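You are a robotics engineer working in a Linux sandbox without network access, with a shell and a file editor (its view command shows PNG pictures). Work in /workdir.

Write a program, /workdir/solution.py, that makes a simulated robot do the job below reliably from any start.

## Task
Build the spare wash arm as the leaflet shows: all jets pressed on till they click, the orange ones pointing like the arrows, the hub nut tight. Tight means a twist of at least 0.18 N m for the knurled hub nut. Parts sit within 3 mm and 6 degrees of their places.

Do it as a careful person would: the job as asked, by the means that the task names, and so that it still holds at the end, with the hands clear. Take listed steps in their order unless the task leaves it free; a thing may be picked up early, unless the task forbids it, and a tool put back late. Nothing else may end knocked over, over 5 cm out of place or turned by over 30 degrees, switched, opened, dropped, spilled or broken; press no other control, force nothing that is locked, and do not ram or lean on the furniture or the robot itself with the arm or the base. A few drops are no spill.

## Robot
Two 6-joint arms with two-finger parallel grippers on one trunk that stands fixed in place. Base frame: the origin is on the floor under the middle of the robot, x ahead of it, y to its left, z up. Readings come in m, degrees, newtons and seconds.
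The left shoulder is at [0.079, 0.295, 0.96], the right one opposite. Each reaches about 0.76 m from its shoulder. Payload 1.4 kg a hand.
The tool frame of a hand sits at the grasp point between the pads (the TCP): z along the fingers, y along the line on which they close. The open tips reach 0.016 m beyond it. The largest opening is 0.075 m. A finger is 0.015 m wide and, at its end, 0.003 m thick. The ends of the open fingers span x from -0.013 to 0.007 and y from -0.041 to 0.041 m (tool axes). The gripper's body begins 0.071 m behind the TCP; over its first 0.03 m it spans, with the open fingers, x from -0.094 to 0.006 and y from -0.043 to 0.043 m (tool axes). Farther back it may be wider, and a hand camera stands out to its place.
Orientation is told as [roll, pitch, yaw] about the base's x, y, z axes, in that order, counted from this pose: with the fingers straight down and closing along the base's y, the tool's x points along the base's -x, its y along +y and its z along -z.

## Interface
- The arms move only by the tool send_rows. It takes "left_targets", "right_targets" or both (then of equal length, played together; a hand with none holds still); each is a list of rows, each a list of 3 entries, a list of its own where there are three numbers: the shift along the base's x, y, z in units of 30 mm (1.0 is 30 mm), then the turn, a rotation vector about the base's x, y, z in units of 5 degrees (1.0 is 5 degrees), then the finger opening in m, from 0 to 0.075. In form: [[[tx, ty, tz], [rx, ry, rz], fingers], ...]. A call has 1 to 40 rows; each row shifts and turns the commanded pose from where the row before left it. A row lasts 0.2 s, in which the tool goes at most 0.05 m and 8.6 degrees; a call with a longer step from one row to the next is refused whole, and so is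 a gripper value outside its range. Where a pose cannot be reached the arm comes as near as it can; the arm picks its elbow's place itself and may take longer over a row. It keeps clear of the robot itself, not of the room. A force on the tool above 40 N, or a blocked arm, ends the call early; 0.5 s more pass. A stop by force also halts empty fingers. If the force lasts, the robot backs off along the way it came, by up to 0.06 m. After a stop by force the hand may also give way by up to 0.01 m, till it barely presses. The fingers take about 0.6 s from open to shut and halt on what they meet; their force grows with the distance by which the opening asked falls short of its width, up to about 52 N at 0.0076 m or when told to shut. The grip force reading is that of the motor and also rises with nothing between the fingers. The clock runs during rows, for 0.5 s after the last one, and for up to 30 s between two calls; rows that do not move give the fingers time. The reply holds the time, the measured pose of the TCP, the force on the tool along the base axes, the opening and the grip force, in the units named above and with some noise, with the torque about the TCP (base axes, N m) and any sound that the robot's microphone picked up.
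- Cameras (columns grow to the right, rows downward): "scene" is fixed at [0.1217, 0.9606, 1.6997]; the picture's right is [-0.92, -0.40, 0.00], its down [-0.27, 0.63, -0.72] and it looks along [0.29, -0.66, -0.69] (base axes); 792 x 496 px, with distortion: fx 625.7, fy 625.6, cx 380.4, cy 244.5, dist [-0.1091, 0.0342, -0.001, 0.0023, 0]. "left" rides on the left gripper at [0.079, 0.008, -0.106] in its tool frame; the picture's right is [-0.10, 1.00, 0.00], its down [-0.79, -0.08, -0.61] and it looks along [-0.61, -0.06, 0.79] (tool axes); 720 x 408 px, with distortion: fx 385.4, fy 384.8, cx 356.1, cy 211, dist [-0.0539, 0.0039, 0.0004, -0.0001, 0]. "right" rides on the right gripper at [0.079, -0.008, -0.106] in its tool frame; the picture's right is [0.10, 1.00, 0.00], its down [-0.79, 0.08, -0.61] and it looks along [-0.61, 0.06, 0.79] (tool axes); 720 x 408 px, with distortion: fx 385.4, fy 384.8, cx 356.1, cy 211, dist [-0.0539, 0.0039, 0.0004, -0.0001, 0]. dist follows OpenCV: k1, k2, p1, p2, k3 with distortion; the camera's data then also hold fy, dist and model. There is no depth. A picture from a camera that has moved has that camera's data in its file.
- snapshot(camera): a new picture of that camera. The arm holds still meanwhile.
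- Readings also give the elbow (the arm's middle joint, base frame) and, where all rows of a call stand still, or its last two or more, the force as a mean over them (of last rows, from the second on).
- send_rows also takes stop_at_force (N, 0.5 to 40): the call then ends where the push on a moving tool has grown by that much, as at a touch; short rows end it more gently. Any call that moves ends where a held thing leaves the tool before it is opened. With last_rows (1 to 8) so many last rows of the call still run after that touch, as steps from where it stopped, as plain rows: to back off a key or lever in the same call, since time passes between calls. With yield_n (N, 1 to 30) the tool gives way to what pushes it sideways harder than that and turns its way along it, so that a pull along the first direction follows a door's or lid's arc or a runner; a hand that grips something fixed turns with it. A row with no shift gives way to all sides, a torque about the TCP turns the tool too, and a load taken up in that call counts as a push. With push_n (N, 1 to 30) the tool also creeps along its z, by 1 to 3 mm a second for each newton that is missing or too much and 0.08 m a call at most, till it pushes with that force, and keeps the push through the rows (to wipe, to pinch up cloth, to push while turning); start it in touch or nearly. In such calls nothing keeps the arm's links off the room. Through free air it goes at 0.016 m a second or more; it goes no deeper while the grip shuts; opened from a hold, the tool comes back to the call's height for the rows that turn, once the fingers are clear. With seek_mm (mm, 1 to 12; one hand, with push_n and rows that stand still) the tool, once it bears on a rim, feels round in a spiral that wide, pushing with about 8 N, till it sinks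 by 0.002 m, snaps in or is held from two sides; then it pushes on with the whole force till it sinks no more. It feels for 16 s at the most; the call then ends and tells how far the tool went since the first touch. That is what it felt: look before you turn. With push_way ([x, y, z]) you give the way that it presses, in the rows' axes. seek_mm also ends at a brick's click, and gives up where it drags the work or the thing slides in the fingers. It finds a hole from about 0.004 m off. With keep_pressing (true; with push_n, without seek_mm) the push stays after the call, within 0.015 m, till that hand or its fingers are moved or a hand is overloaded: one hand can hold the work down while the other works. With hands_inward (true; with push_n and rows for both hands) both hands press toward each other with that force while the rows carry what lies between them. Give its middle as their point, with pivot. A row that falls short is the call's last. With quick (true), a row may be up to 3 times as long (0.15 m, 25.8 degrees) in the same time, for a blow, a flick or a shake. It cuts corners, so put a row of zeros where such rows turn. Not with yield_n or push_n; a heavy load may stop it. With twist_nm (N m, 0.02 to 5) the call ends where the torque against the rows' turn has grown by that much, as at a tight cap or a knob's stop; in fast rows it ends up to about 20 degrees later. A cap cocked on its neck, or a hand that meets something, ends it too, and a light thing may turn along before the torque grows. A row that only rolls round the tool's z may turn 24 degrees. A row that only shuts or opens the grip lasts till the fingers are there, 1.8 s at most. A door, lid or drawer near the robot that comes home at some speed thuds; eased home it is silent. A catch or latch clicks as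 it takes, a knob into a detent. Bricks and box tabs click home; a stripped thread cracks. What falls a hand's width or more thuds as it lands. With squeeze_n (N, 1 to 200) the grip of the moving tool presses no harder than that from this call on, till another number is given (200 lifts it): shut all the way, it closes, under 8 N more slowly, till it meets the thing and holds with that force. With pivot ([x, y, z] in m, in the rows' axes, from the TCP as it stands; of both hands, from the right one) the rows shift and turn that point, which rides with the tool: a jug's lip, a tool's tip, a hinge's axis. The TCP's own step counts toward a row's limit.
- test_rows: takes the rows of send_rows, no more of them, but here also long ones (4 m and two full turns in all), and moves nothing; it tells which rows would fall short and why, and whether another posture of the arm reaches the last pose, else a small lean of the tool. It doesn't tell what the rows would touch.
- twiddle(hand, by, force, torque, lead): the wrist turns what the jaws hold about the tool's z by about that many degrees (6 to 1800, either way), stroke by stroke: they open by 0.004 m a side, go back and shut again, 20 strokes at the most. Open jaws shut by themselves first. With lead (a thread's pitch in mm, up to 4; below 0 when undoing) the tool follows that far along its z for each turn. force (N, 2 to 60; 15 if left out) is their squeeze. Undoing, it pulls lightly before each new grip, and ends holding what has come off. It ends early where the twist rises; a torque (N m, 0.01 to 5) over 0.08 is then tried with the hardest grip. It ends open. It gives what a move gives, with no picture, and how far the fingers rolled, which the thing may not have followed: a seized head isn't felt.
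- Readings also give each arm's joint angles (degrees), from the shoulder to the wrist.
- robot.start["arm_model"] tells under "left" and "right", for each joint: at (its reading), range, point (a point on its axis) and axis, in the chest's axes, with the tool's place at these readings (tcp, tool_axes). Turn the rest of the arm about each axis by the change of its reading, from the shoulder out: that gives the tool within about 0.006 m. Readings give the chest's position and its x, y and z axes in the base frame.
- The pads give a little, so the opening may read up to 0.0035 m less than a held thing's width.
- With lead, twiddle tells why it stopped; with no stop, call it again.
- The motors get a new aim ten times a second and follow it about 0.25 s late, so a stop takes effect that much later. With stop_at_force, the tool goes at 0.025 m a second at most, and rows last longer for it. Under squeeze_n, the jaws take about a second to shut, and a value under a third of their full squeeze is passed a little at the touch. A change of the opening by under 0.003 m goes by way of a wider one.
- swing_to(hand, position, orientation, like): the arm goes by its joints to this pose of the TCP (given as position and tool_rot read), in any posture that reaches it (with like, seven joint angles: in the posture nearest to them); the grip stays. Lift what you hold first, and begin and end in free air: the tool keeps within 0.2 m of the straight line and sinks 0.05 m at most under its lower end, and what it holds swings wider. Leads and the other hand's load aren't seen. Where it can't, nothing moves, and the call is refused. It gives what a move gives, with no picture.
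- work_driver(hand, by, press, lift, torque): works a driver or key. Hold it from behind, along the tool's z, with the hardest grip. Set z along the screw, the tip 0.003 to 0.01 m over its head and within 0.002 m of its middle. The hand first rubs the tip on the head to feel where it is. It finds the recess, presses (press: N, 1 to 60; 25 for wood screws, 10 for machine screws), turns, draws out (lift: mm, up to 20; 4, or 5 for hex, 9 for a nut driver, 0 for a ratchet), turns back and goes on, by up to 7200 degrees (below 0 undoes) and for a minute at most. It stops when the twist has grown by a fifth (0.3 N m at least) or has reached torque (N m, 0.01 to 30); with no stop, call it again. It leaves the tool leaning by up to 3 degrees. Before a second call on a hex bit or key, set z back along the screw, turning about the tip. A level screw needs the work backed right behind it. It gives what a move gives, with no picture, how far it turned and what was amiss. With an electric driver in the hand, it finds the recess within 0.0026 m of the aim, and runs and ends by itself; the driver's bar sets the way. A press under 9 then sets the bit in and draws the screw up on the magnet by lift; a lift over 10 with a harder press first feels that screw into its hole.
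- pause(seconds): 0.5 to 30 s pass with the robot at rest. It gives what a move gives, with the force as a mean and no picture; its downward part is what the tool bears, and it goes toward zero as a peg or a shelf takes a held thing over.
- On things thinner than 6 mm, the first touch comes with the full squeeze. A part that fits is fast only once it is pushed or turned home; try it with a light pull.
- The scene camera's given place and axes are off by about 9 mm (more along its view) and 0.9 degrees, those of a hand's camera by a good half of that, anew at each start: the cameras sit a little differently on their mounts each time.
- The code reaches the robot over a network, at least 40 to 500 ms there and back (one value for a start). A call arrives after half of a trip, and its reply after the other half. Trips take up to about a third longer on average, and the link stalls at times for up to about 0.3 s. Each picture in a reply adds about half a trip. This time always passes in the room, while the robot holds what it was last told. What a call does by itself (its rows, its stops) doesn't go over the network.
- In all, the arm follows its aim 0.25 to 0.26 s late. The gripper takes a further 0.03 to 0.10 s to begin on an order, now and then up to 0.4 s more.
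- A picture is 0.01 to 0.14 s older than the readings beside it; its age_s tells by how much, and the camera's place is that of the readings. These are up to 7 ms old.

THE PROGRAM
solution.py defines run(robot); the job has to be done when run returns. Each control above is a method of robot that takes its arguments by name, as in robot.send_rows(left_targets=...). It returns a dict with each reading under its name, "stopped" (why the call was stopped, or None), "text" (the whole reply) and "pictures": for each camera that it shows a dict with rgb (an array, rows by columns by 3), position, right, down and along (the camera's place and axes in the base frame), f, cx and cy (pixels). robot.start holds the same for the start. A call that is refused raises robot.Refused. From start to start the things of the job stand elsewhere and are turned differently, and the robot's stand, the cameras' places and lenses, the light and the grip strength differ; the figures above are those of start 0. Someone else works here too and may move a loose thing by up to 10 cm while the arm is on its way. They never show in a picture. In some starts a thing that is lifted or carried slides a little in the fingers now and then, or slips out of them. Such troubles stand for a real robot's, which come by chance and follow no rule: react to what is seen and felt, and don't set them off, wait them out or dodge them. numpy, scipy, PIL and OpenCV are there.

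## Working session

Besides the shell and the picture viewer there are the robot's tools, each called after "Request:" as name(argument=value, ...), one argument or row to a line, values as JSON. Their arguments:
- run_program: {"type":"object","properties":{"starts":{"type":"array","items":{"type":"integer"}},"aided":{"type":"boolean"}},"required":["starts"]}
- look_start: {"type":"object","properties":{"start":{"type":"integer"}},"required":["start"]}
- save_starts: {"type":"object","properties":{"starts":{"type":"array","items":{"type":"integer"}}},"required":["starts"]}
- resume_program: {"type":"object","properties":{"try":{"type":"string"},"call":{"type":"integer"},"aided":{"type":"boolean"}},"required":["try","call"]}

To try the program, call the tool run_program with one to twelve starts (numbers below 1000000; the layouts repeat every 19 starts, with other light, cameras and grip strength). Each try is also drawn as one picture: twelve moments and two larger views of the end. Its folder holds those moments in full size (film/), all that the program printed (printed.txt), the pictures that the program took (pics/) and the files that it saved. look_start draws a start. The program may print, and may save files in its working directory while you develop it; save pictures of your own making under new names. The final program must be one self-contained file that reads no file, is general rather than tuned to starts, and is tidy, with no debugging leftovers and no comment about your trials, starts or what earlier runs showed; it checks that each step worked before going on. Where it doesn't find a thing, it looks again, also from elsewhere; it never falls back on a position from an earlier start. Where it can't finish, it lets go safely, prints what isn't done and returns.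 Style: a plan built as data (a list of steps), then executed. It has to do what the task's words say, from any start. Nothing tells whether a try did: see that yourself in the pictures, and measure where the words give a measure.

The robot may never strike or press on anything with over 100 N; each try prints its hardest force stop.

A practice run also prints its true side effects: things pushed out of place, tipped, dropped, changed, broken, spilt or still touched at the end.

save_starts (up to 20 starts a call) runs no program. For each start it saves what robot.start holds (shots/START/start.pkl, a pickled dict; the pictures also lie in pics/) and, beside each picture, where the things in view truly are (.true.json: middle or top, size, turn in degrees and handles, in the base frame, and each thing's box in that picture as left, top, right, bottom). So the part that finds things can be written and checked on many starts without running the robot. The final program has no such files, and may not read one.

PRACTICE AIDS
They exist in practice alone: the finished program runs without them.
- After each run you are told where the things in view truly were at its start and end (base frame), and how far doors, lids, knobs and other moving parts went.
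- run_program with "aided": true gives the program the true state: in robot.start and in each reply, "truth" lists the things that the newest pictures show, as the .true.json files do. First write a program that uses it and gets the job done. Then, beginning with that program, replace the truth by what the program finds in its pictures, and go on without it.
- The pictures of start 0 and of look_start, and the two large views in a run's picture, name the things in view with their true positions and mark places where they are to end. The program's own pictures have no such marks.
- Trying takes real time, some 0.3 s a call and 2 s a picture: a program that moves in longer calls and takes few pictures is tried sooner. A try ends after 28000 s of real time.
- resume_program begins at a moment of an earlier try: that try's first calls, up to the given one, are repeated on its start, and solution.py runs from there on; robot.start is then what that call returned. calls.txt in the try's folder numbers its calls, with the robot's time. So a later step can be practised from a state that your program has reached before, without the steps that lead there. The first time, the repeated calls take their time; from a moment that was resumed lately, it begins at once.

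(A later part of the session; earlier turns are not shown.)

View /tmp/a.png

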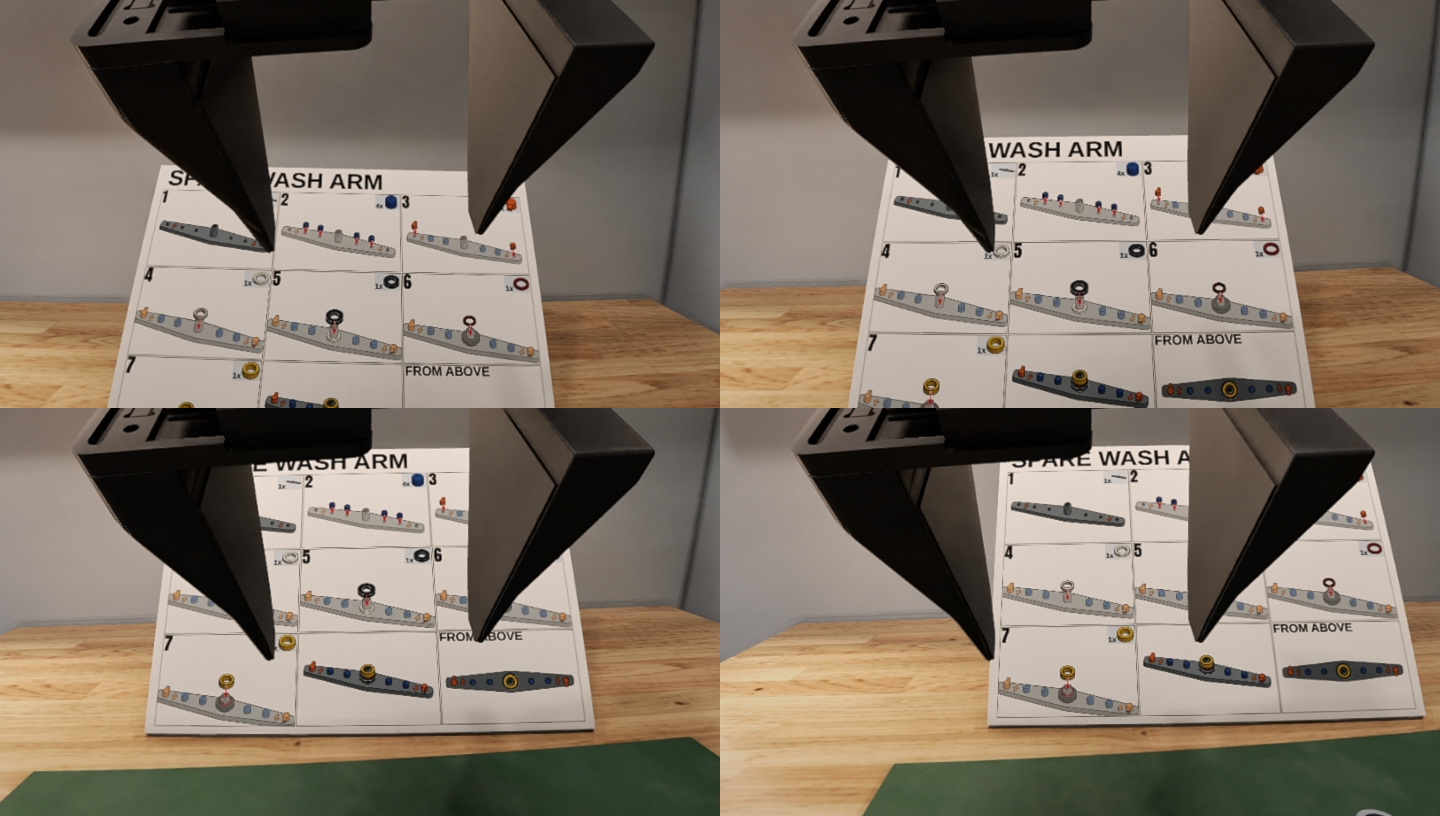

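View /tmp/b.png

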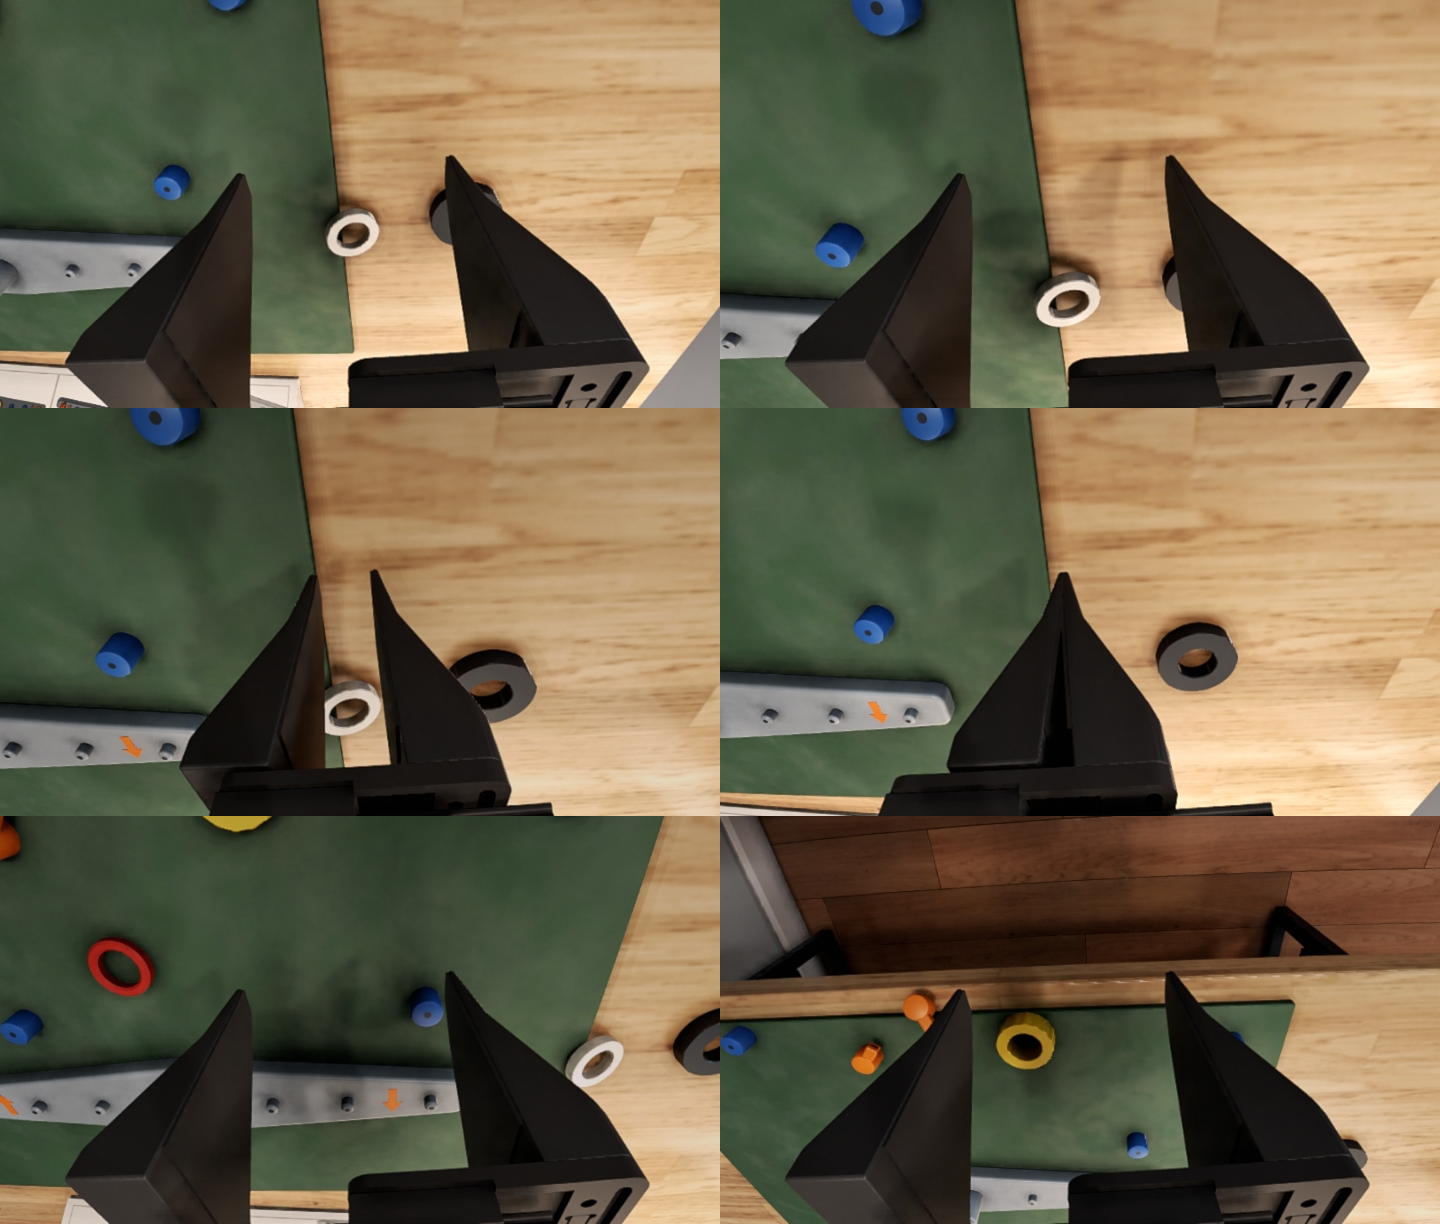

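```bash
cd /workdir; cat > dev/kin.py <<'E'
import numpy as np
from scipy.spatial.transform import Rotation as Rot
R0=np.diag([-1.,1,-1])
def rpy(a): return Rot.from_euler('xyz',a,degrees=True).as_matrix()@R0
def rotv(v): return Rot.from_rotvec(v).as_matrix()
def logR(R): return Rot.from_matrix(R).as_rotvec()
def toolR(yaw,tilt): return Rot.from_euler('yz',[-tilt,yaw],degrees=True).as_matrix()@R0
J=[0,1,3,4,5,6]
class Kin:
    def __init__(s,start,h):
        m=start['arm_model'][h]; c=np.array(start['chest position'])
        s.at=np.radians(m['at'])[J]; s.ax=np.array(m['axis'])[J]; s.ax/=np.linalg.norm(s.ax,axis=1)[:,None]
        s.pt=np.array(m['point'])[J]+c; s.lim=np.radians(m['range'])[J]
        s.tcp=np.array(m['tcp'])+c; s.R=Rot.from_matrix(np.array(m['tool_axes']).T).as_matrix()
    def fk(s,q):
        R=np.eye(3);t=np.zeros(3);A=[];P=[]
        for a,p,d in zip(s.ax,s.pt,q-s.at):
            A.append(R@a);P.append(R@p+t)
            Q=rotv(a*d); t=t+R@(p-Q@p); R=R@Q
        p=R@s.tcp+t;A=np.array(A)
        return p,R@s.R,np.vstack([np.cross(A,p-np.array(P)).T,A.T])
    def ik(s,p,R,q=None):
        q=s.at.copy() if q is None else q.copy()
        for i in range(60):
            a,B,Jm=s.fk(q); e=np.r_[p-a,0.2*logR(R@B.T)]
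            if np.linalg.norm(e)<1e-4: break
            Jm=Jm*np.array([1,1,1,.2,.2,.2])[:,None]
            d=Jm.T@np.linalg.solve(Jm@Jm.T+1e-5*np.eye(6),e)
            q=np.clip(q+d*min(1,0.3/np.abs(d).max()),s.lim[:,0],s.lim[:,1]); q[2]=max(q[2],np.radians(16))
        return q,np.linalg.norm(e)
E
cat > dev/t1.py <<'E'
import sys,pickle; sys.path.insert(0,'/workdir/dev')
from kin import *
d=pickle.load(open('/workdir/shots/0/start.pkl','rb'))
k=Kin(d,'left')
for q,p in [([33.3,36.6,0.0,57.6,69.5,100.2,31.5],[0.4465,0.0541,0.9718]),([22.9,26.7,0.0,124.2,35.1,87.9,22.7],[0.2766,0.1837,0.777]),([14.7,38.9,0.0,73.3,35.6,98.0,12.6],[0.5732,0.1799,0.9025])]:
    print(k.fk(np.radians(q)[J])[0]-p)
for z in (0.765,0.81,0.86):
  for tilt in (0,10,20,30,40):
    out=[]
    for yaw in (0,45,90,115):
        for r in np.arange(0.75,0.2,-0.005):
            q,e=k.ik(np.array([0.06+r,0.3,z]),toolR(yaw,tilt))
            if e<2e-4 and q[2]>np.radians(24): out.append(round(r,3));break
    print(z,tilt,out)
E
python3 dev/t1.py
cat > dev/lib.py <<'E'
from kin import *
class Bot:
    def __init__(s,robot):
        s.r=robot; s.last=robot.start; s.g={h:robot.start[h+'_grip_width'] for h in('left','right')}
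        s.kin={h:Kin(robot.start,h) for h in('left','right')}
    def pose(s,h): return np.array(s.last[h+'_position']),rpy(s.last[h+'_tool_rot'])
    def show(s,h,tag=''):
        r=s.last
        print(tag,h,r[h+'_position'],r[h+'_tool_rot'],'F',r[h+'_ft_force'],'T',r[h+'_wrist_torque'],'g',r[h+'_grip_width'],r[h+'_finger_force'],r[h+'_joint angles'],r['time_s'],r['stopped'])
        ex=[l for l in r['text'].split('\n') if not l.startswith(('left','right','chest','time_s'))]
        if ex: print('    ',ex)
    def rel(s,h,d,w=(0,0,0),g=None,step=0.03,n=None,tag='',**kw):
        d=np.array(d,float);w=np.array(w,float)
        if g is not None: s.g[h]=g
        n=n or int(max(1,np.ceil(np.linalg.norm(d)/step),np.ceil(np.linalg.norm(w)/7)))
        s.last=s.r.send_rows(**{h+'_targets':[[list(d/n/0.03),list(w/n/5),min(0.075,s.g[h])]]*n},**kw)
        s.show(h,tag); return s.last
    def go(s,h,p,R,g=None,**kw):
        p=np.array(p,float)
        q,e=s.kin[h].ik(p,R)
        if e>1e-3: print('UNREACHABLE',p,e); return
        a,B=s.pose(h)
        return s.rel(h,p-a,np.degrees(logR(R@B.T)),g,**kw)
    def snap(s,c):
        r=s.r.snapshot(camera=c); 
        if 'truth' in r: s.truth=r['truth']
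        return r
E
cat > solution.py <<'E'
import sys; sys.path.insert(0,'/workdir/dev')
from lib import *
def run(robot):
    b=Bot(robot);h='left'
    b.go('right',[0.28,-0.42,0.97],toolR(0,0))
    b.go(h,[0.515,0.05,0.88],toolR(-28,22)); r=b.snap(h); print(r.keys(), r.get('truth'))
    b.go(h,[0.515,0.05,0.84],toolR(-28,22)); b.snap(h)
    b.go(h,[0.515,0.05,0.80],toolR(-28,22)); b.snap(h)
    b.rel(h,[0,0,0],g=0.0); b.snap(h)
    b.rel(h,[0,0,0.04],step=0.01,stop_at_force=25); b.snap(h); b.snap('scene')
    b.rel(h,[0.0,0.08,0.0],step=0.01,stop_at_force=25); b.snap(h)
    b.rel(h,[0,0,-0.05],step=0.01,stop_at_force=8); b.snap(h)
    b.rel(h,[0,0,0],g=0.075)
    b.rel(h,[0,0,0.08]); b.snap(h)
E
```

```text
[ 0.00019686  0.00028822 -0.00051096]
[ 1.04840805e-04 -8.06481471e-05 -2.57975475e-05]
[ 4.76083623e-05 -2.68810577e-04 -4.47438555e-05]
0.765 0 [np.float64(0.485), np.float64(0.5), np.float64(0.53), np.float64(0.545)]
0.765 10 [np.float64(0.53), np.float64(0.53), np.float64(0.53), np.float64(0.53)]
0.765 20 [np.float64(0.57), np.float64(0.56), np.float64(0.53), np.float64(0.51)]
0.765 30 [np.float64(0.615), np.float64(0.59), np.float64(0.525)]
0.765 40 [np.float64(0.65), np.float64(0.615), np.float64(0.515)]
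0.81 0 [np.float64(0.48), np.float64(0.49), np.float64(0.52), np.float64(0.54)]
0.81 10 [np.float64(0.52), np.float64(0.52), np.float64(0.525), np.float64(0.525)]
0.81 20 [np.float64(0.565), np.float64(0.55), np.float64(0.52)]
0.81 30 [np.float64(0.61), np.float64(0.58), np.float64(0.52)]
0.81 40 [np.float64(0.65), np.float64(0.61), np.float64(0.51)]
0.86 0 [np.float64(0.47), np.float64(0.48), np.float64(0.51), np.float64(0.53)]
0.86 10 [np.float64(0.51), np.float64(0.51), np.float64(0.51), np.float64(0.51)]
0.86 20 [np.float64(0.555), np.float64(0.54), np.float64(0.51)]
0.86 30 [np.float64(0.595), np.float64(0.57), np.float64(0.505)]
0.86 40 [np.float64(0.64), np.float64(0.6), np.float64(0.495)]
```

Request:
run_program(
  starts=[4],
  aided=true,
)

```text
start 4: the program ran to its end; ended at 22 s after 19 calls; force stops 0; side effects: none; picture: runs/003_start4/film.png
truly, at the start (base frame, m): drive jet middle [0.324, 0.096, 0.756], turned 21.0 degrees; slip ring middle [0.36, 0.306, 0.752], turned -46.0 degrees; bearing collar middle [0.4, 0.07, 0.754], turned -90.0 degrees; hub seal middle [0.441, -0.056, 0.752], turned -165.0 degrees; round jet middle [0.391, -0.027, 0.756], turned -137.0 degrees; round jet middle [0.526, 0.312, 0.756], turned -80.0 degrees; round jet middle [0.328, 0.029, 0.756], turned -178.0 degrees; round jet middle [0.327, -0.074, 0.756], turned -27.0 degrees; drive jet middle [0.443, 0.165, 0.756], turned 58.0 degrees; knurled hub nut middle [0.308, -0.023, 0.756], turned 101.0 degrees; green work board middle [0.48, 0.05, 0.744], turned -90.0 degrees; spare wash arm middle [0.515, 0.05, 0.778], turned -90.0 degrees
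truly, at the end (base frame, m): drive jet middle [0.324, 0.096, 0.756], turned 20.0 degrees; slip ring middle [0.36, 0.306, 0.752], turned -47.0 degrees; bearing collar middle [0.4, 0.07, 0.754], turned -90.0 degrees; hub seal middle [0.441, -0.056, 0.752], turned -165.0 degrees; round jet middle [0.391, -0.027, 0.756], turned -137.0 degrees; round jet middle [0.328, 0.029, 0.756], turned -178.0 degrees; round jet middle [0.327, -0.074, 0.756], turned -27.0 degrees; drive jet middle [0.443, 0.165, 0.756], turned 58.0 degrees; knurled hub nut middle [0.308, -0.023, 0.756], turned 101.0 degrees; spare wash arm middle [0.509, 0.136, 0.786], turned -90.0 degrees; green work board middle [0.48, 0.05, 0.744], turned -90.0 degrees; leaflet middle [0.826, 0.087, 0.873], turned -84.0 degrees
.016], 'yaw': -178.0, 'tilt': 0, 'foot_top_z': [0.748, 0.764]}, {'name': 'round jet', 'centre': [0.327, -0.074, 0.756], 'size': [0.019, 0.019, 0.016], 'yaw': -27.0, 'tilt': 0, 'foot_top_z': [0.748, 0.764]}, {'name': 'drive jet', 'centre': [0.443, 0.165, 0.756], 'size': [0.019, 0.03, 0.016], 'yaw': 58.0, 'tilt': 0, 'foot_top_z': [0.748, 0.764]}, {'name': 'knurled hub nut', 'centre': [0.308, -0.023, 0.756], 'size': [0.042, 0.042, 0.016], 'yaw': 101.0, 'tilt': 0, 'foot_top_z': [0.748, 0.764]}, {'name': 'spare wash arm', 'centre': [0.515, 0.05, 0.778], 'size': [0.4, 0.065, 0.06], 'yaw': -90.0, 'tilt': 0, 'foot_top_z': [0.748, 0.808]}, {'name': 'green work board', 'centre': [0.48, 0.05, 0.744], 'size': [0.56, 0.36, 0.008], 'yaw': -90.0, 'tilt': 0, 'foot_top_z': [0.74, 0.748]}, {'name': 'leaflet', 'centre': [0.826, 0.087, 0.873], 'size': [0.42, 0.193, 0.265], 'yaw': -84.0, 'tilt': 0, 'foot_top_z': [0.74, 1.005]}]
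 left [0.5171, 0.0481, 0.8442] [-0.1, -22.6, -27.8] F [1.5, 0.2, -0.3] T [0.01, 0.0, 0.0] g 0.0749 0.1 [28.9, 50.0, 0.0, 64.6, 42.8, 90.3, 1.0] 6.8 None
 left [0.5154, 0.0492, 0.8009] [-0.1, -22.0, -28.2] F [-0.2, 0.5, 1.5] T [0.01, 0.02, 0.02] g 0.0749 0.1 [28.9, 53.1, 0.0, 68.8, 36.2, 90.2, 0.6] 8.1 None
 left [0.5143, 0.0466, 0.8009] [-0.5, -22.1, -28.3] F [-2.4, 0.1, 1.0] T [-0.21, -0.02, -0.03] g 0.0231 49.2 [29.0, 53.1, 0.0, 68.9, 36.0, 89.7, 0.7] 9.5 None
 left [0.5042, 0.0515, 0.8134] [-0.6, -18.7, -28.1] F [2.2, 0.2, -2.5] T [-0.01, 0.0, 0.04] g 0.0231 50.4 [29.0, 52.7, 0.0, 66.0, 42.6, 89.7, 0.9] 12.0 None
 left [0.5065, 0.1301, 0.8185] [-0.2, -18.7, -28.2] F [2.4, -0.7, -1.9] T [0.04, 0.01, 0.0] g 0.0231 50.2 [20.5, 44.8, 0.0, 79.2, 37.5, 87.3, -7.3] 16.3 None
 left [0.5101, 0.1303, 0.8091] [0.4, -20.2, -28.3] F [-0.1, -0.1, 1.1] T [0.16, 0.0, -0.02] g 0.0231 49.9 [20.5, 45.0, 0.0, 81.4, 33.6, 87.7, -7.3] 18.7 stopped in row 4 (left hand): the force on the tool changed by as much as was asked; the commanded pose now lies on the row's line, as far along as the tool got
     ["stopped in row 4 (left hand): the force on the tool changed by as much as was asked; the commanded pose now lies on the row's line, as far along as the tool got"]
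 left [0.511, 0.1287, 0.8091] [0.1, -20.6, -28.6] F [-0.3, -0.3, -0.2] T [0.03, 0.0, -0.01] g 0.0749 0.1 [20.5, 45.0, 0.0, 81.4, 33.2, 87.2, -7.6] 20.2 None
 left [0.51, 0.1293, 0.8783] [0.0, -19.9, -28.6] F [1.3, -0.5, -1.3] T [-0.02, -0.04, 0.0] g 0.0749 0.0 [20.5, 40.7, 0.0, 72.4, 47.2, 87.2, -7.6] 21.4 None
```

```bash
cd /workdir; cut -c1-260 runs/003_start4/printed.txt | head -8; cat > dev/mont.py <<'E'
import sys,cv2,numpy as np,glob,os
def mont(files,out,cols=2,scale=1.0):
    ims=[]
    for f in files:
        i=cv2.imread(f); i=cv2.resize(i,(int(720*scale),int(408*scale)),interpolation=cv2.INTER_AREA)
        cv2.putText(i,os.path.basename(f)[:-4],(3,14),0,0.5,(0,255,255),1); ims.append(i)
    while len(ims)%cols: ims.append(ims[0]*0)
    cv2.imwrite(out,np.vstack([np.hstack(ims[i:i+cols]) for i in range(0,len(ims),cols)]))
if __name__=='__main__':
    mont(sys.argv[4:],sys.argv[1],int(sys.argv[2]),float(sys.argv[3]))
E
python3 dev/mont.py /tmp/a.png 2 1 $(ls runs/003_start4/pics/*left.png | tail -8)
```

```text
 right [0.2772, -0.4175, 0.9692] [0.0, 0.6, 0.0] F [-0.1, 0.7, 0.2] T [-0.03, 0.01, -0.07] g 0.0751 0.1 [-24.1, 3.7, 0.0, 103.3, 73.5, 90.2, -24.1] 2.9 None
 left [0.5157, 0.0525, 0.8836] [0.2, -22.3, -27.5] F [-1.4, 0.3, 0.4] T [0.02, -0.04, 0.01] g 0.0749 0.1 [28.6, 48.0, 0.0, 59.0, 50.7, 90.6, 1.1] 5.5 None
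dict_keys(['stopped', 'text', 'taken', 'truth', 'pictures']) [{'name': 'drive jet', 'centre': [0.324, 0.096, 0.756], 'size': [0.019, 0.03, 0.016], 'yaw': 21.0, 'tilt': 0, 'foot_top_z': [0.748, 0.764]}, {'name': 'slip ring', 'centre': [0.36, 0.306, 0.752], 'siz
 left [0.5171, 0.0481, 0.8442] [-0.1, -22.6, -27.8] F [1.5, 0.2, -0.3] T [0.01, 0.0, 0.0] g 0.0749 0.1 [28.9, 50.0, 0.0, 64.6, 42.8, 90.3, 1.0] 6.8 None
 left [0.5154, 0.0492, 0.8009] [-0.1, -22.0, -28.2] F [-0.2, 0.5, 1.5] T [0.01, 0.02, 0.02] g 0.0749 0.1 [28.9, 53.1, 0.0, 68.8, 36.2, 90.2, 0.6] 8.1 None
 left [0.5143, 0.0466, 0.8009] [-0.5, -22.1, -28.3] F [-2.4, 0.1, 1.0] T [-0.21, -0.02, -0.03] g 0.0231 49.2 [29.0, 53.1, 0.0, 68.9, 36.0, 89.7, 0.7] 9.5 None
 left [0.5042, 0.0515, 0.8134] [-0.6, -18.7, -28.1] F [2.2, 0.2, -2.5] T [-0.01, 0.0, 0.04] g 0.0231 50.4 [29.0, 52.7, 0.0, 66.0, 42.6, 89.7, 0.9] 12.0 None
 left [0.5065, 0.1301, 0.8185] [-0.2, -18.7, -28.2] F [2.4, -0.7, -1.9] T [0.04, 0.01, 0.0] g 0.0231 50.2 [20.5, 44.8, 0.0, 79.2, 37.5, 87.3, -7.3] 16.3 None
```

View /tmp/a.png

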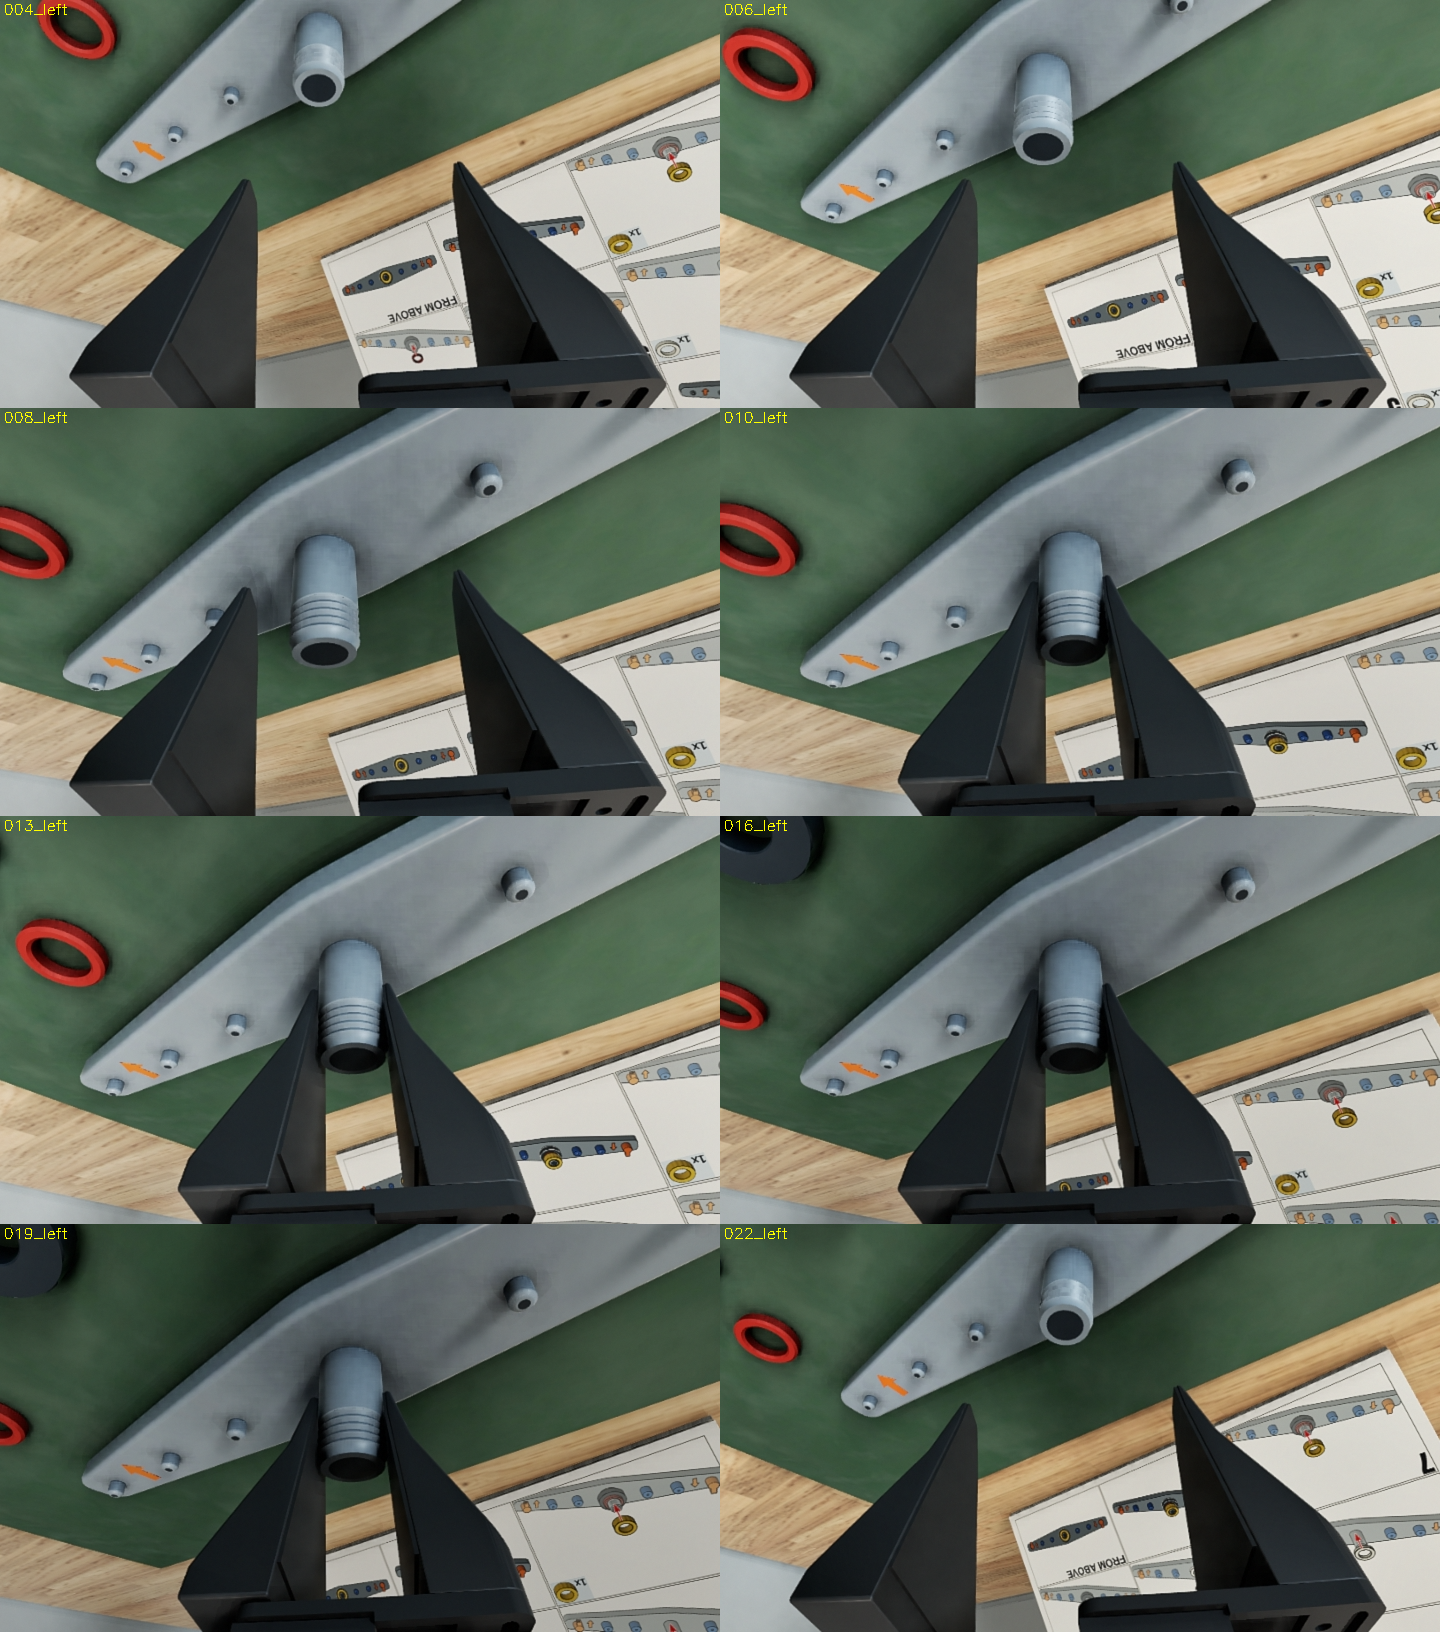

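```bash
cd /workdir; cat > dev/lib.py <<'E'
from kin import *
import pickle
class Bot:
    def __init__(s,robot):
        s.r=robot; s.last=robot.start; s.g={h:robot.start[h+'_grip_width'] for h in('left','right')}
        s.kin={h:Kin(robot.start,h) for h in('left','right')}
        s.cmd={h:s.pose(h) for h in s.g}; s.log=[]; s.quiet=False
    def pose(s,h): return np.array(s.last[h+'_position']),rpy(s.last[h+'_tool_rot'])
    def q(s,h): return np.radians(s.last[h+'_joint angles'])[J]
    def show(s,h,tag=''):
        r=s.last
        if s.quiet and not r['stopped']: return
        print(tag,h,r[h+'_position'],r[h+'_tool_rot'],'F',r[h+'_ft_force'],'T',r[h+'_wrist_torque'],'g',r[h+'_grip_width'],r[h+'_finger_force'],r['time_s'])
        ex=[l for l in r['text'].split('\n') if not l.startswith(('left','right','chest','time_s'))]
        if ex: print('    ',ex)
    def rel(s,h,d,w=(0,0,0),g=None,step=0.03,n=None,tag='',**kw):
        d=np.array(d,float);w=np.array(w,float)
        if g is not None: s.g[h]=g
        n=n or int(max(1,np.ceil(np.linalg.norm(d)/step),np.ceil(np.linalg.norm(w)/7)))
        s.last=s.r.send_rows(**{h+'_targets':[[list(d/n/0.03),list(w/n/5),min(0.075,s.g[h])]]*n},**kw)
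        s.cmd[h]=(s.cmd[h][0]+d,rotv(np.radians(w))@s.cmd[h][1])
        if s.last['stopped']: s.cmd[h]=s.pose(h)
        s.log.append(dict(kind='move',h=h,tag=tag,cmd=s.cmd[h],r={k:v for k,v in s.last.items() if k not in('pictures','truth')}))
        s.show(h,tag); return s.last
    def go(s,h,p,R,g=None,**kw):
        p=np.array(p,float)
        q,e=s.kin[h].ik(p,R)
        if e>1e-3: print('UNREACHABLE',p,e); return
        a,B=s.cmd[h]
        return s.rel(h,p-a,np.degrees(logR(R@B.T)),g,**kw)
    def snap(s,c,tag=''):
        r=s.r.snapshot(camera=c); 
        if 'truth' in r: s.truth=r['truth']
        s.log.append(dict(kind='pic',h=c,tag=tag,pic=r['pictures'][c],truth=r.get('truth'),r={k:v for k,v in s.last.items() if k not in('pictures','truth')}))
        return r
    def save(s):
        pickle.dump(dict(log=s.log,start={k:v for k,v in s.r.start.items()}),open('log.pkl','wb'))
E
cat > solution.py <<'E'
import sys; sys.path.insert(0,'/workdir/dev')
from lib import *
def run(robot):
    b=Bot(robot); b.quiet=True
    rng=np.random.default_rng(int(robot.start['left_position'][1]*1e4))
    T=robot.start['truth']
    W=np.array([t for t in T if t['name']=='spare wash arm'][0]['centre'])
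    for h,sg in(('left',1),('right',-1)):
        o='right' if sg>0 else 'left'
        b.go(o,[0.26,-sg*0.45,0.97],toolR(0,0))
        sh=np.array([0.06,sg*0.3])
        k=0
        while k<16:
            tilt=rng.uniform(-15,30); yaw=rng.uniform(-70,70)-sg*15
            R=toolR(yaw,tilt)
            tgt=W+[0,sg*rng.uniform(-0.02,0.12),0]
            p=tgt-R@np.array([-0.55,0,0.83])*rng.uniform(0.03,0.16)+R@np.array([-0.03,0,0])
            if p[2]<0.845: continue
            q,e=b.kin[h].ik(p,R)
            if e>2e-4 or q[2]<0.5 or q[3]>1.45 or abs(q[5])>1.9: continue
            b.go(h,p,R,g=0.075); b.snap(h,'cal'); k+=1
        b.go(h,[0.44,sg*0.2,0.86],toolR(0,5))
        for g in (0.075,0.05,0.035,0.019,0.0):
            b.rel(h,[0,0,0],g=g); b.snap(h,'fing')
        b.rel(h,[0,0,0],g=0.075)
        if sg>0:
            for ax in (2,0,1):
                for st in [0.003]*7+[-0.003]*14+[0.003]*7:
                    d=np.zeros(3);d[ax]=st
                    b.rel(h,d,tag='step%d'%ax)
                    if abs(abs(b.cmd[h][0][ax]-[0.44,0.2,0.86][ax])%0.009)<1e-4 or abs(abs(b.cmd[h][0][ax]-[0.44,0.2,0.86][ax])%0.009)>0.0089: b.snap(h,'step%d'%ax)
            for t in T:
                if t['name'] in('green work board','spare wash arm','leaflet'): continue
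                c=np.array(t['centre']); v=c[:2]-sh; r=np.hypot(*v)
                if r>0.58: continue
                R=toolR(np.degrees(np.arctan2(v[1],v[0])),max(0,(r-0.45)*230))
                b.go(h,b.cmd[h][0]*[1,1,0]+[0,0,0.86],b.cmd[h][1])
                b.go(h,c+[0,0,0.1],R)
                b.go(h,c+[0,0,0.04],R); b.snap(h,t['name'])
            b.rel(h,[0,0,0.08])
    b.save()
E
```

```text
(no output)
```

Request:
run_program(
  starts=[4,15,9],
  aided=true,
)

```text
start 4: the program ran to its end; ended at 233 s after 245 calls; force stops 0; side effects: none; picture: runs/004_start4/film.png
truly, at the start (base frame, m): drive jet middle [0.324, 0.096, 0.756], turned 21.0 degrees; slip ring middle [0.36, 0.306, 0.752], turned -46.0 degrees; bearing collar middle [0.4, 0.07, 0.754], turned -90.0 degrees; hub seal middle [0.441, -0.056, 0.752], turned -165.0 degrees; round jet middle [0.391, -0.027, 0.756], turned -137.0 degrees; round jet middle [0.526, 0.312, 0.756], turned -80.0 degrees; round jet middle [0.328, 0.029, 0.756], turned -178.0 degrees; round jet middle [0.327, -0.074, 0.756], turned -27.0 degrees; drive jet middle [0.443, 0.165, 0.756], turned 58.0 degrees; knurled hub nut middle [0.308, -0.023, 0.756], turned 101.0 degrees; green work board middle [0.48, 0.05, 0.744], turned -90.0 degrees; spare wash arm middle [0.515, 0.05, 0.778], turned -90.0 degrees
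truly, at the end (base frame, m): drive jet middle [0.324, 0.096, 0.756], turned 21.0 degrees; slip ring middle [0.36, 0.306, 0.752], turned -46.0 degrees; bearing collar middle [0.4, 0.07, 0.754], turned -90.0 degrees; hub seal middle [0.441, -0.056, 0.752], turned -165.0 degrees; round jet middle [0.391, -0.027, 0.756], turned -137.0 degrees; round jet middle [0.526, 0.312, 0.756], turned -80.0 degrees; round jet middle [0.328, 0.029, 0.756], turned -178.0 degrees; round jet middle [0.327, -0.074, 0.756], turned -27.0 degrees; drive jet middle [0.443, 0.165, 0.756], turned 58.0 degrees; knurled hub nut middle [0.308, -0.023, 0.756], turned 101.0 degrees; green work board middle [0.48, 0.05, 0.744], turned -90.0 degrees; spare wash arm middle [0.515, 0.05, 0.778], turned -90.0 degrees

start 15: the program ran to its end; ended at 252 s after 233 calls; force stops 0; side effects: none; picture: runs/004_start15/film.png
truly, at the start (base frame, m): drive jet middle [0.501, 0.241, 0.756], turned 151.0 degrees; slip ring middle [0.334, 0.037, 0.752], turned -163.0 degrees; bearing collar middle [0.421, -0.102, 0.754], turned -49.0 degrees; hub seal middle [0.34, -0.052, 0.752], turned -114.0 degrees; round jet middle [0.434, -0.015, 0.756], turned 166.0 degrees; round jet middle [0.302, 0.265, 0.756], turned 33.0 degrees; round jet middle [0.388, -0.262, 0.756], turned 119.0 degrees; round jet middle [0.433, -0.303, 0.749], turned 178.0 degrees; drive jet middle [0.479, -0.358, 0.748], turned 167.0 degrees; knurled hub nut middle [0.319, -0.124, 0.756], turned 104.0 degrees; green work board middle [0.48, 0.0, 0.744], turned -90.0 degrees; spare wash arm middle [0.515, 0.0, 0.778], turned -90.0 degrees
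truly, at the end (base frame, m): drive jet middle [0.501, 0.241, 0.756], turned 151.0 degrees; slip ring middle [0.334, 0.037, 0.752], turned -163.0 degrees; bearing collar middle [0.421, -0.102, 0.754], turned -49.0 degrees; hub seal middle [0.34, -0.052, 0.752], turned -114.0 degrees; round jet middle [0.434, -0.015, 0.756], turned 166.0 degrees; round jet middle [0.388, -0.262, 0.756], turned 119.0 degrees; round jet middle [0.433, -0.303, 0.749], turned 178.0 degrees; drive jet middle [0.479, -0.358, 0.748], turned 167.0 degrees; knurled hub nut middle [0.319, -0.124, 0.756], turned 104.0 degrees; green work board middle [0.48, 0.0, 0.744], turned -90.0 degrees; spare wash arm middle [0.515, 0.0, 0.778], turned -90.0 degrees; leaflet middle [0.837, -0.117, 0.873], turned -103.0 degrees

start 9: the program ran to its end; ended at 217 s after 241 calls; force stops 0; side effects: none; picture: runs/004_start9/film.png
truly, at the start (base frame, m): drive jet middle [0.428, 0.394, 0.748], turned 179.0 degrees; slip ring middle [0.321, 0.001, 0.752], turned 172.0 degrees; bearing collar middle [0.369, 0.398, 0.746], turned -11.0 degrees; hub seal middle [0.437, 0.156, 0.752], turned 91.0 degrees; round jet middle [0.392, -0.022, 0.756], turned 131.0 degrees; round jet middle [0.372, 0.297, 0.756], turned 87.0 degrees; round jet middle [0.302, -0.119, 0.756], turned 145.0 degrees; round jet middle [0.326, -0.202, 0.756], turned 166.0 degrees; drive jet middle [0.449, 0.03, 0.756], turned -71.0 degrees; knurled hub nut middle [0.361, -0.26, 0.748], turned -71.0 degrees; green work board middle [0.48, 0.05, 0.744], turned -90.0 degrees; spare wash arm middle [0.515, 0.05, 0.778], turned -90.0 degrees
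truly, at the end (base frame, m): drive jet middle [0.428, 0.394, 0.748], turned 179.0 degrees; slip ring middle [0.321, 0.001, 0.752], turned 172.0 degrees; bearing collar middle [0.369, 0.398, 0.746], turned -11.0 degrees; round jet middle [0.392, -0.022, 0.756], turned 131.0 degrees; round jet middle [0.302, -0.119, 0.756], turned 145.0 degrees; round jet middle [0.326, -0.202, 0.756], turned 166.0 degrees; drive jet middle [0.449, 0.03, 0.756], turned -71.0 degrees; knurled hub nut middle [0.361, -0.26, 0.748], turned -71.0 degrees; green work board middle [0.48, 0.05, 0.744], turned -90.0 degrees; spare wash arm middle [0.515, 0.05, 0.778], turned -90.0 degrees
```

```bash
cd /workdir; cat runs/004_*/printed.txt | cut -c1-200| head; cat > dev/t2.py <<'E'
import sys,pickle; sys.path.insert(0,'/workdir/dev')
from kin import *
import matplotlib
E
python3 -c "import matplotlib" ; cat > dev/t2.py <<'E'
import sys,pickle; sys.path.insert(0,'/workdir/dev')
from kin import *
np.set_printoptions(precision=1,suppress=True,linewidth=200)
for run in ('004_start4','004_start15','004_start9'):
    D=pickle.load(open(f'/workdir/runs/{run}/log.pkl','rb'))
    K={h:Kin(D['start'],h) for h in('left','right')}
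    E={'left':[],'right':[]}
    for i,e in enumerate(D['log']):
        if e['kind']!='move': continue
        h=e['h'];q=np.radians(e['r'][h+'_joint angles'])[J]
        qc,_=K[h].ik(*e['cmd'],q)
        E[h].append(np.degrees(qc-q))
        if run=='004_start4' and e['tag'] in('step2','step0') and i%1==0:
            print(e['tag'],(e['cmd'][0]-[0.44,0.2,0.86])*1e3,(np.array(e['r'][h+'_position'])-[0.44,0.2,0.86])*1e3,np.degrees(qc-q),e['r'][h+'_ft_force'])
    for h in E: print(run,h,np.percentile(E[h],[2,50,98],axis=0).T.tolist().__repr__() if 0 else np.percentile(E[h],[2,50,98],axis=0).T.flatten())
E
python3 dev/t2.py
```

```text
step2 [0. 0. 3.] [-0.9 -4.   2.9] [-0.7  0.4 -0.6  0.6 -0.3 -0.9] [-2.3, 0.4, -1.1]
step2 [0. 0. 6.] [-1.5 -3.6  3.9] [-0.6  0.2 -0.9  0.8 -0.3 -0.8] [-1.8, 0.6, -0.1]
step2 [0. 0. 9.] [-1.5 -3.9  6.2] [-0.6  0.1 -0.8  0.7 -0.3 -0.8] [-0.7, 0.8, -0.4]
step2 [ 0.  0. 12.] [-2.5 -3.   7.3] [-0.6 -0.1 -1.   0.7 -0.3 -0.8] [-1.7, 0.6, -0.6]
step2 [ 0.  0. 15.] [-2.3 -3.1  9.8] [-0.6 -0.2 -0.8  0.7 -0.3 -0.8] [-0.9, 0.5, -0.4]
step2 [ 0.  0. 18.] [-3.3 -3.2 10.9] [-0.6 -0.3 -1.2  0.9 -0.3 -0.8] [-1.2, -0.3, -1.2]
step2 [ 0.  0. 21.] [-1.9 -3.3 15.1] [-0.6 -0.5 -0.6  0.6 -0.3 -0.8] [0.0, 0.2, 0.3]
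step2 [ 0.  0. 18.] [-1.3 -3.1 15.2] [-0.5 -0.3 -0.2  0.1 -0.3 -0.8] [2.7, -0.1, -0.2]
step2 [ 0.  0. 15.] [-1.  -3.4 14. ] [-0.5 -0.2  0.1 -0.2 -0.3 -0.8] [0.8, -0.6, 0.5]
step2 [ 0.  0. 12.] [-1.8 -3.3 11.4] [-0.6 -0.1 -0.  -0.3 -0.3 -0.8] [0.0, -0.2, 0.3]
step2 [0. 0. 9.] [-0.8 -3.3 10.3] [-0.5  0.1  0.1 -0.3 -0.3 -0.8] [1.2, 0.0, 0.4]
step2 [0. 0. 6.] [-0.8 -3.5  8.1] [-0.6  0.2  0.  -0.2 -0.3 -0.8] [-0.1, 1.0, -0.1]
step2 [0. 0. 3.] [-0.6 -3.3  6.2] [-0.5  0.4  0.  -0.2 -0.3 -0.8] [1.8, -0.5, 1.1]
step2 [0. 0. 0.] [-0.8 -3.4  4.1] [-0.6  0.6  0.  -0.2 -0.3 -0.8] [-0.1, -0.1, 0.5]
step2 [ 0.  0. -3.] [ 0.9 -3.9  2.4] [-0.6  0.7  0.2 -0.2 -0.3 -0.8] [-0.4, -0.6, 0.4]
step2 [ 0.  0. -6.] [ 0.5 -3.8 -1.2] [-0.6  0.6  0.2 -0.2 -0.3 -0.8] [0.6, -0.6, 0.3]
step2 [ 0.  0. -9.] [ 0.7 -4.3 -3.8] [-0.6  0.6  0.3 -0.3 -0.3 -0.9] [0.4, 1.0, 0.3]
step2 [  0.   0. -12.] [ 1.1 -3.8 -6.4] [-0.6  0.6  0.2 -0.3 -0.3 -0.8] [0.5, 1.0, 0.5]
step2 [  0.   0. -15.] [  0.9  -3.7 -10.2] [-0.6  0.6  0.3 -0.2 -0.3 -0.8] [-0.4, -0.7, 0.7]
step2 [  0.   0. -18.] [  0.9  -3.8 -12.3] [-0.6  0.7  0.2 -0.3 -0.3 -0.8] [-0.1, 0.0, 1.7]
step2 [  0.   0. -21.] [  1.   -3.7 -15.7] [-0.6  0.7  0.2 -0.3 -0.3 -0.8] [1.2, -0.2, -0.1]
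step2 [  0.   0. -18.] [  0.9  -3.6 -15.4] [-0.6  0.5 -0.2  0.3 -0.3 -0.8] [-0.1, -0.3, 0.0]
step2 [  0.   0. -15.] [  0.6  -3.9 -15.2] [-0.6  0.3 -0.4  0.8 -0.3 -0.8] [0.4, 0.5, -0.3]
step2 [  0.   0. -12.] [ -1.5  -4.  -14.9] [-0.7  0.  -0.8  0.8 -0.3 -0.8] [-0.4, 0.3, -1.0]
step2 [ 0.  0. -9.] [ -2.1  -3.5 -13.1] [-0.6 -0.2 -0.7  0.7 -0.3 -0.8] [-2.1, 0.5, 0.3]
step2 [ 0.  0. -6.] [ -3.   -3.  -12.1] [-0.6 -0.3 -0.9  0.8 -0.3 -0.8] [-2.1, 0.6, 0.4]
step2 [ 0.  0. -3.] [-2.8 -3.  -9.4] [-0.6 -0.5 -0.8  0.8 -0.3 -0.8] [-0.9, 0.4, -0.9]
step2 [0. 0. 0.] [-4.1 -2.7 -8.6] [-0.6 -0.7 -1.1  0.8 -0.3 -0.8] [-0.3, 0.4, -0.1]
step0 [3. 0. 0.] [ 0.2 -3.5 -4.2] [-0.7 -0.  -0.9  0.8 -0.3 -0.9] [0.0, -0.2, -0.8]
step0 [6. 0. 0.] [ 3.9 -4.  -0.7] [-0.7  0.6 -1.1  0.9 -0.3 -1. ] [-1.2, 0.0, -0.8]
step0 [9. 0. 0.] [ 8.1 -4.4  1.8] [-0.7  1.  -1.1  0.9 -0.4 -1. ] [-2.1, 0.2, 0.0]
step0 [12.  0.  0.] [ 9.8 -4.2  1.2] [-0.7  0.9 -1.3  0.9 -0.4 -1. ] [-1.1, 0.6, 0.6]
step0 [15.  0.  0.] [14.1 -4.7  1.9] [-0.7  0.9 -0.9  0.8 -0.4 -1.1] [-1.9, 0.5, 0.9]
step0 [18.  0.  0.] [16.1 -4.5  1.5] [-0.7  1.  -1.1  0.9 -0.4 -1.1] [-1.9, 0.9, 0.3]
step0 [21.  0.  0.] [20.1 -4.9  1.3] [-0.7  0.8 -0.9  0.8 -0.4 -1.1] [-2.5, 0.3, -0.1]
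step0 [18.  0.  0.] [20.3 -4.9  1.4] [-0.6  0.1  0.3  0.4 -0.4 -1. ] [0.8, -0.4, -0.2]
step0 [15.  0.  0.] [13.7 -3.6 -3.4] [-0.5 -0.6  0.1 -0.1 -0.4 -0.9] [1.4, -0.2, -0.1]
step0 [12.  0.  0.] [ 8.8 -2.5 -7.9] [-0.5 -1.1 -0.1 -0.  -0.3 -0.8] [2.1, -0.8, -0.7]
step0 [9. 0. 0.] [ 6.8 -2.3 -5.7] [-0.5 -1.   0.3 -0.4 -0.3 -0.7] [2.6, 0.2, -0.1]
step0 [6. 0. 0.] [ 3.7 -2.3 -5.9] [-0.5 -1.   0.2 -0.3 -0.3 -0.7] [3.6, -0.5, 0.4]
step0 [3. 0. 0.] [ 0.9 -2.1 -5.7] [-0.5 -1.   0.3 -0.4 -0.3 -0.6] [1.7, -1.1, 0.7]
step0 [0. 0. 0.] [-2.1 -1.4 -5.9] [-0.4 -1.1  0.3 -0.4 -0.3 -0.5] [1.6, -0.2, 0.3]
step0 [-3.  0.  0.] [-5.2 -1.  -5. ] [-0.3 -0.9  0.2 -0.3 -0.3 -0.4] [2.4, 0.0, -0.6]
step0 [-6.  0.  0.] [-7.6 -0.8 -5.7] [-0.3 -1.2  0.4 -0.3 -0.3 -0.3] [1.6, -0.5, 0.5]
step0 [-9.  0.  0.] [-11.1  -0.2  -6. ] [-0.2 -1.1  0.2 -0.3 -0.3 -0.3] [1.8, -0.6, 0.3]
step0 [-12.   0.   0.] [-13.6   0.2  -5.3] [-0.1 -1.   0.2 -0.3 -0.3 -0.3] [2.6, 0.2, -0.2]
step0 [-15.   0.   0.] [-16.7  -0.9  -5.7] [-0.3 -1.   0.2 -0.2 -0.3 -0.4] [0.6, 0.0, 1.0]
step0 [-18.   0.   0.] [-19.5  -0.3  -5.6] [-0.2 -1.1  0.4 -0.4 -0.3 -0.4] [2.2, 0.3, -0.3]
step0 [-21.   0.   0.] [-22.4   0.8  -5.4] [-0.1 -0.9  0.1 -0.2 -0.3 -0.3] [2.6, -0.7, -0.3]
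step0 [-18.   0.   0.] [-23.1   0.6  -5.7] [-0.2 -0.4 -0.9  0.1 -0.3 -0.4] [-0.3, -0.2, -1.0]
step0 [-15.   0.   0.] [-17.6  -1.4  -2.5] [-0.3  0.2 -0.9  0.5 -0.3 -0.5] [-0.1, 0.1, 1.2]
step0 [-12.   0.   0.] [-13.3  -1.4   0.7] [-0.4  0.8 -1.   0.7 -0.3 -0.6] [-1.7, 1.3, 0.9]
step0 [-9.  0.  0.] [-9.9 -2.6  1.1] [-0.5  0.7 -0.8  0.6 -0.3 -0.7] [-2.3, 1.1, -0.5]
step0 [-6.  0.  0.] [-6.6 -2.2  0.3] [-0.4  0.6 -0.8  0.8 -0.3 -0.8] [-1.2, -0.1, -0.5]
step0 [-3.  0.  0.] [-3.5 -2.7  0.6] [-0.4  0.6 -0.7  0.7 -0.3 -0.8] [-3.9, 0.8, 0.6]
step0 [0. 0. 0.] [-1.3 -3.2  1.2] [-0.5  0.8 -1.   0.8 -0.3 -0.9] [-2.1, 0.8, -0.1]
004_start4 left [-0.8 -0.5  0.2 -1.4  0.3  1.1 -1.6 -0.3  0.9 -0.7  0.4  1.4 -0.6 -0.3  0.3 -1.1 -0.7  0.1]
004_start4 right [-0.5 -0.3  0.5 -1.6 -0.8  1.  -0.8  0.4  1.3 -1.  -0.   0.5 -0.7  0.3  0.7 -0.5  0.4  0.9]
004_start15 left [-0.3  0.1  0.5 -0.9  0.3  1.8 -2.5 -0.5  0.4 -0.4  0.3  1.3 -0.5 -0.1  0.5 -0.6 -0.1  0.6]
004_start15 right [-0.4 -0.2  0.3 -1.1 -0.6  1.5 -1.5  0.3  1.1 -1.1 -0.3  0.9 -0.6  0.2  0.6 -0.6  0.2  0.6]
004_start9 left [-0.5 -0.2  0.5 -2.1 -0.7  0.8 -0.6  1.1  2.3 -1.2 -0.4  0.5 -0.4 -0.1  0.5 -0.6 -0.2  0.5]
004_start9 right [-0.4 -0.1  0.4 -0.9  0.8  1.9 -2.8 -0.7  0.1 -0.1  0.5  1.5 -0.7 -0.1  0.8 -0.6  0.4  0.6]Traceback (most recent call last):
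  File "<string>", line 1, in <module>
    import matplotlib
ModuleNotFoundError: No module named 'matplotlib'
```

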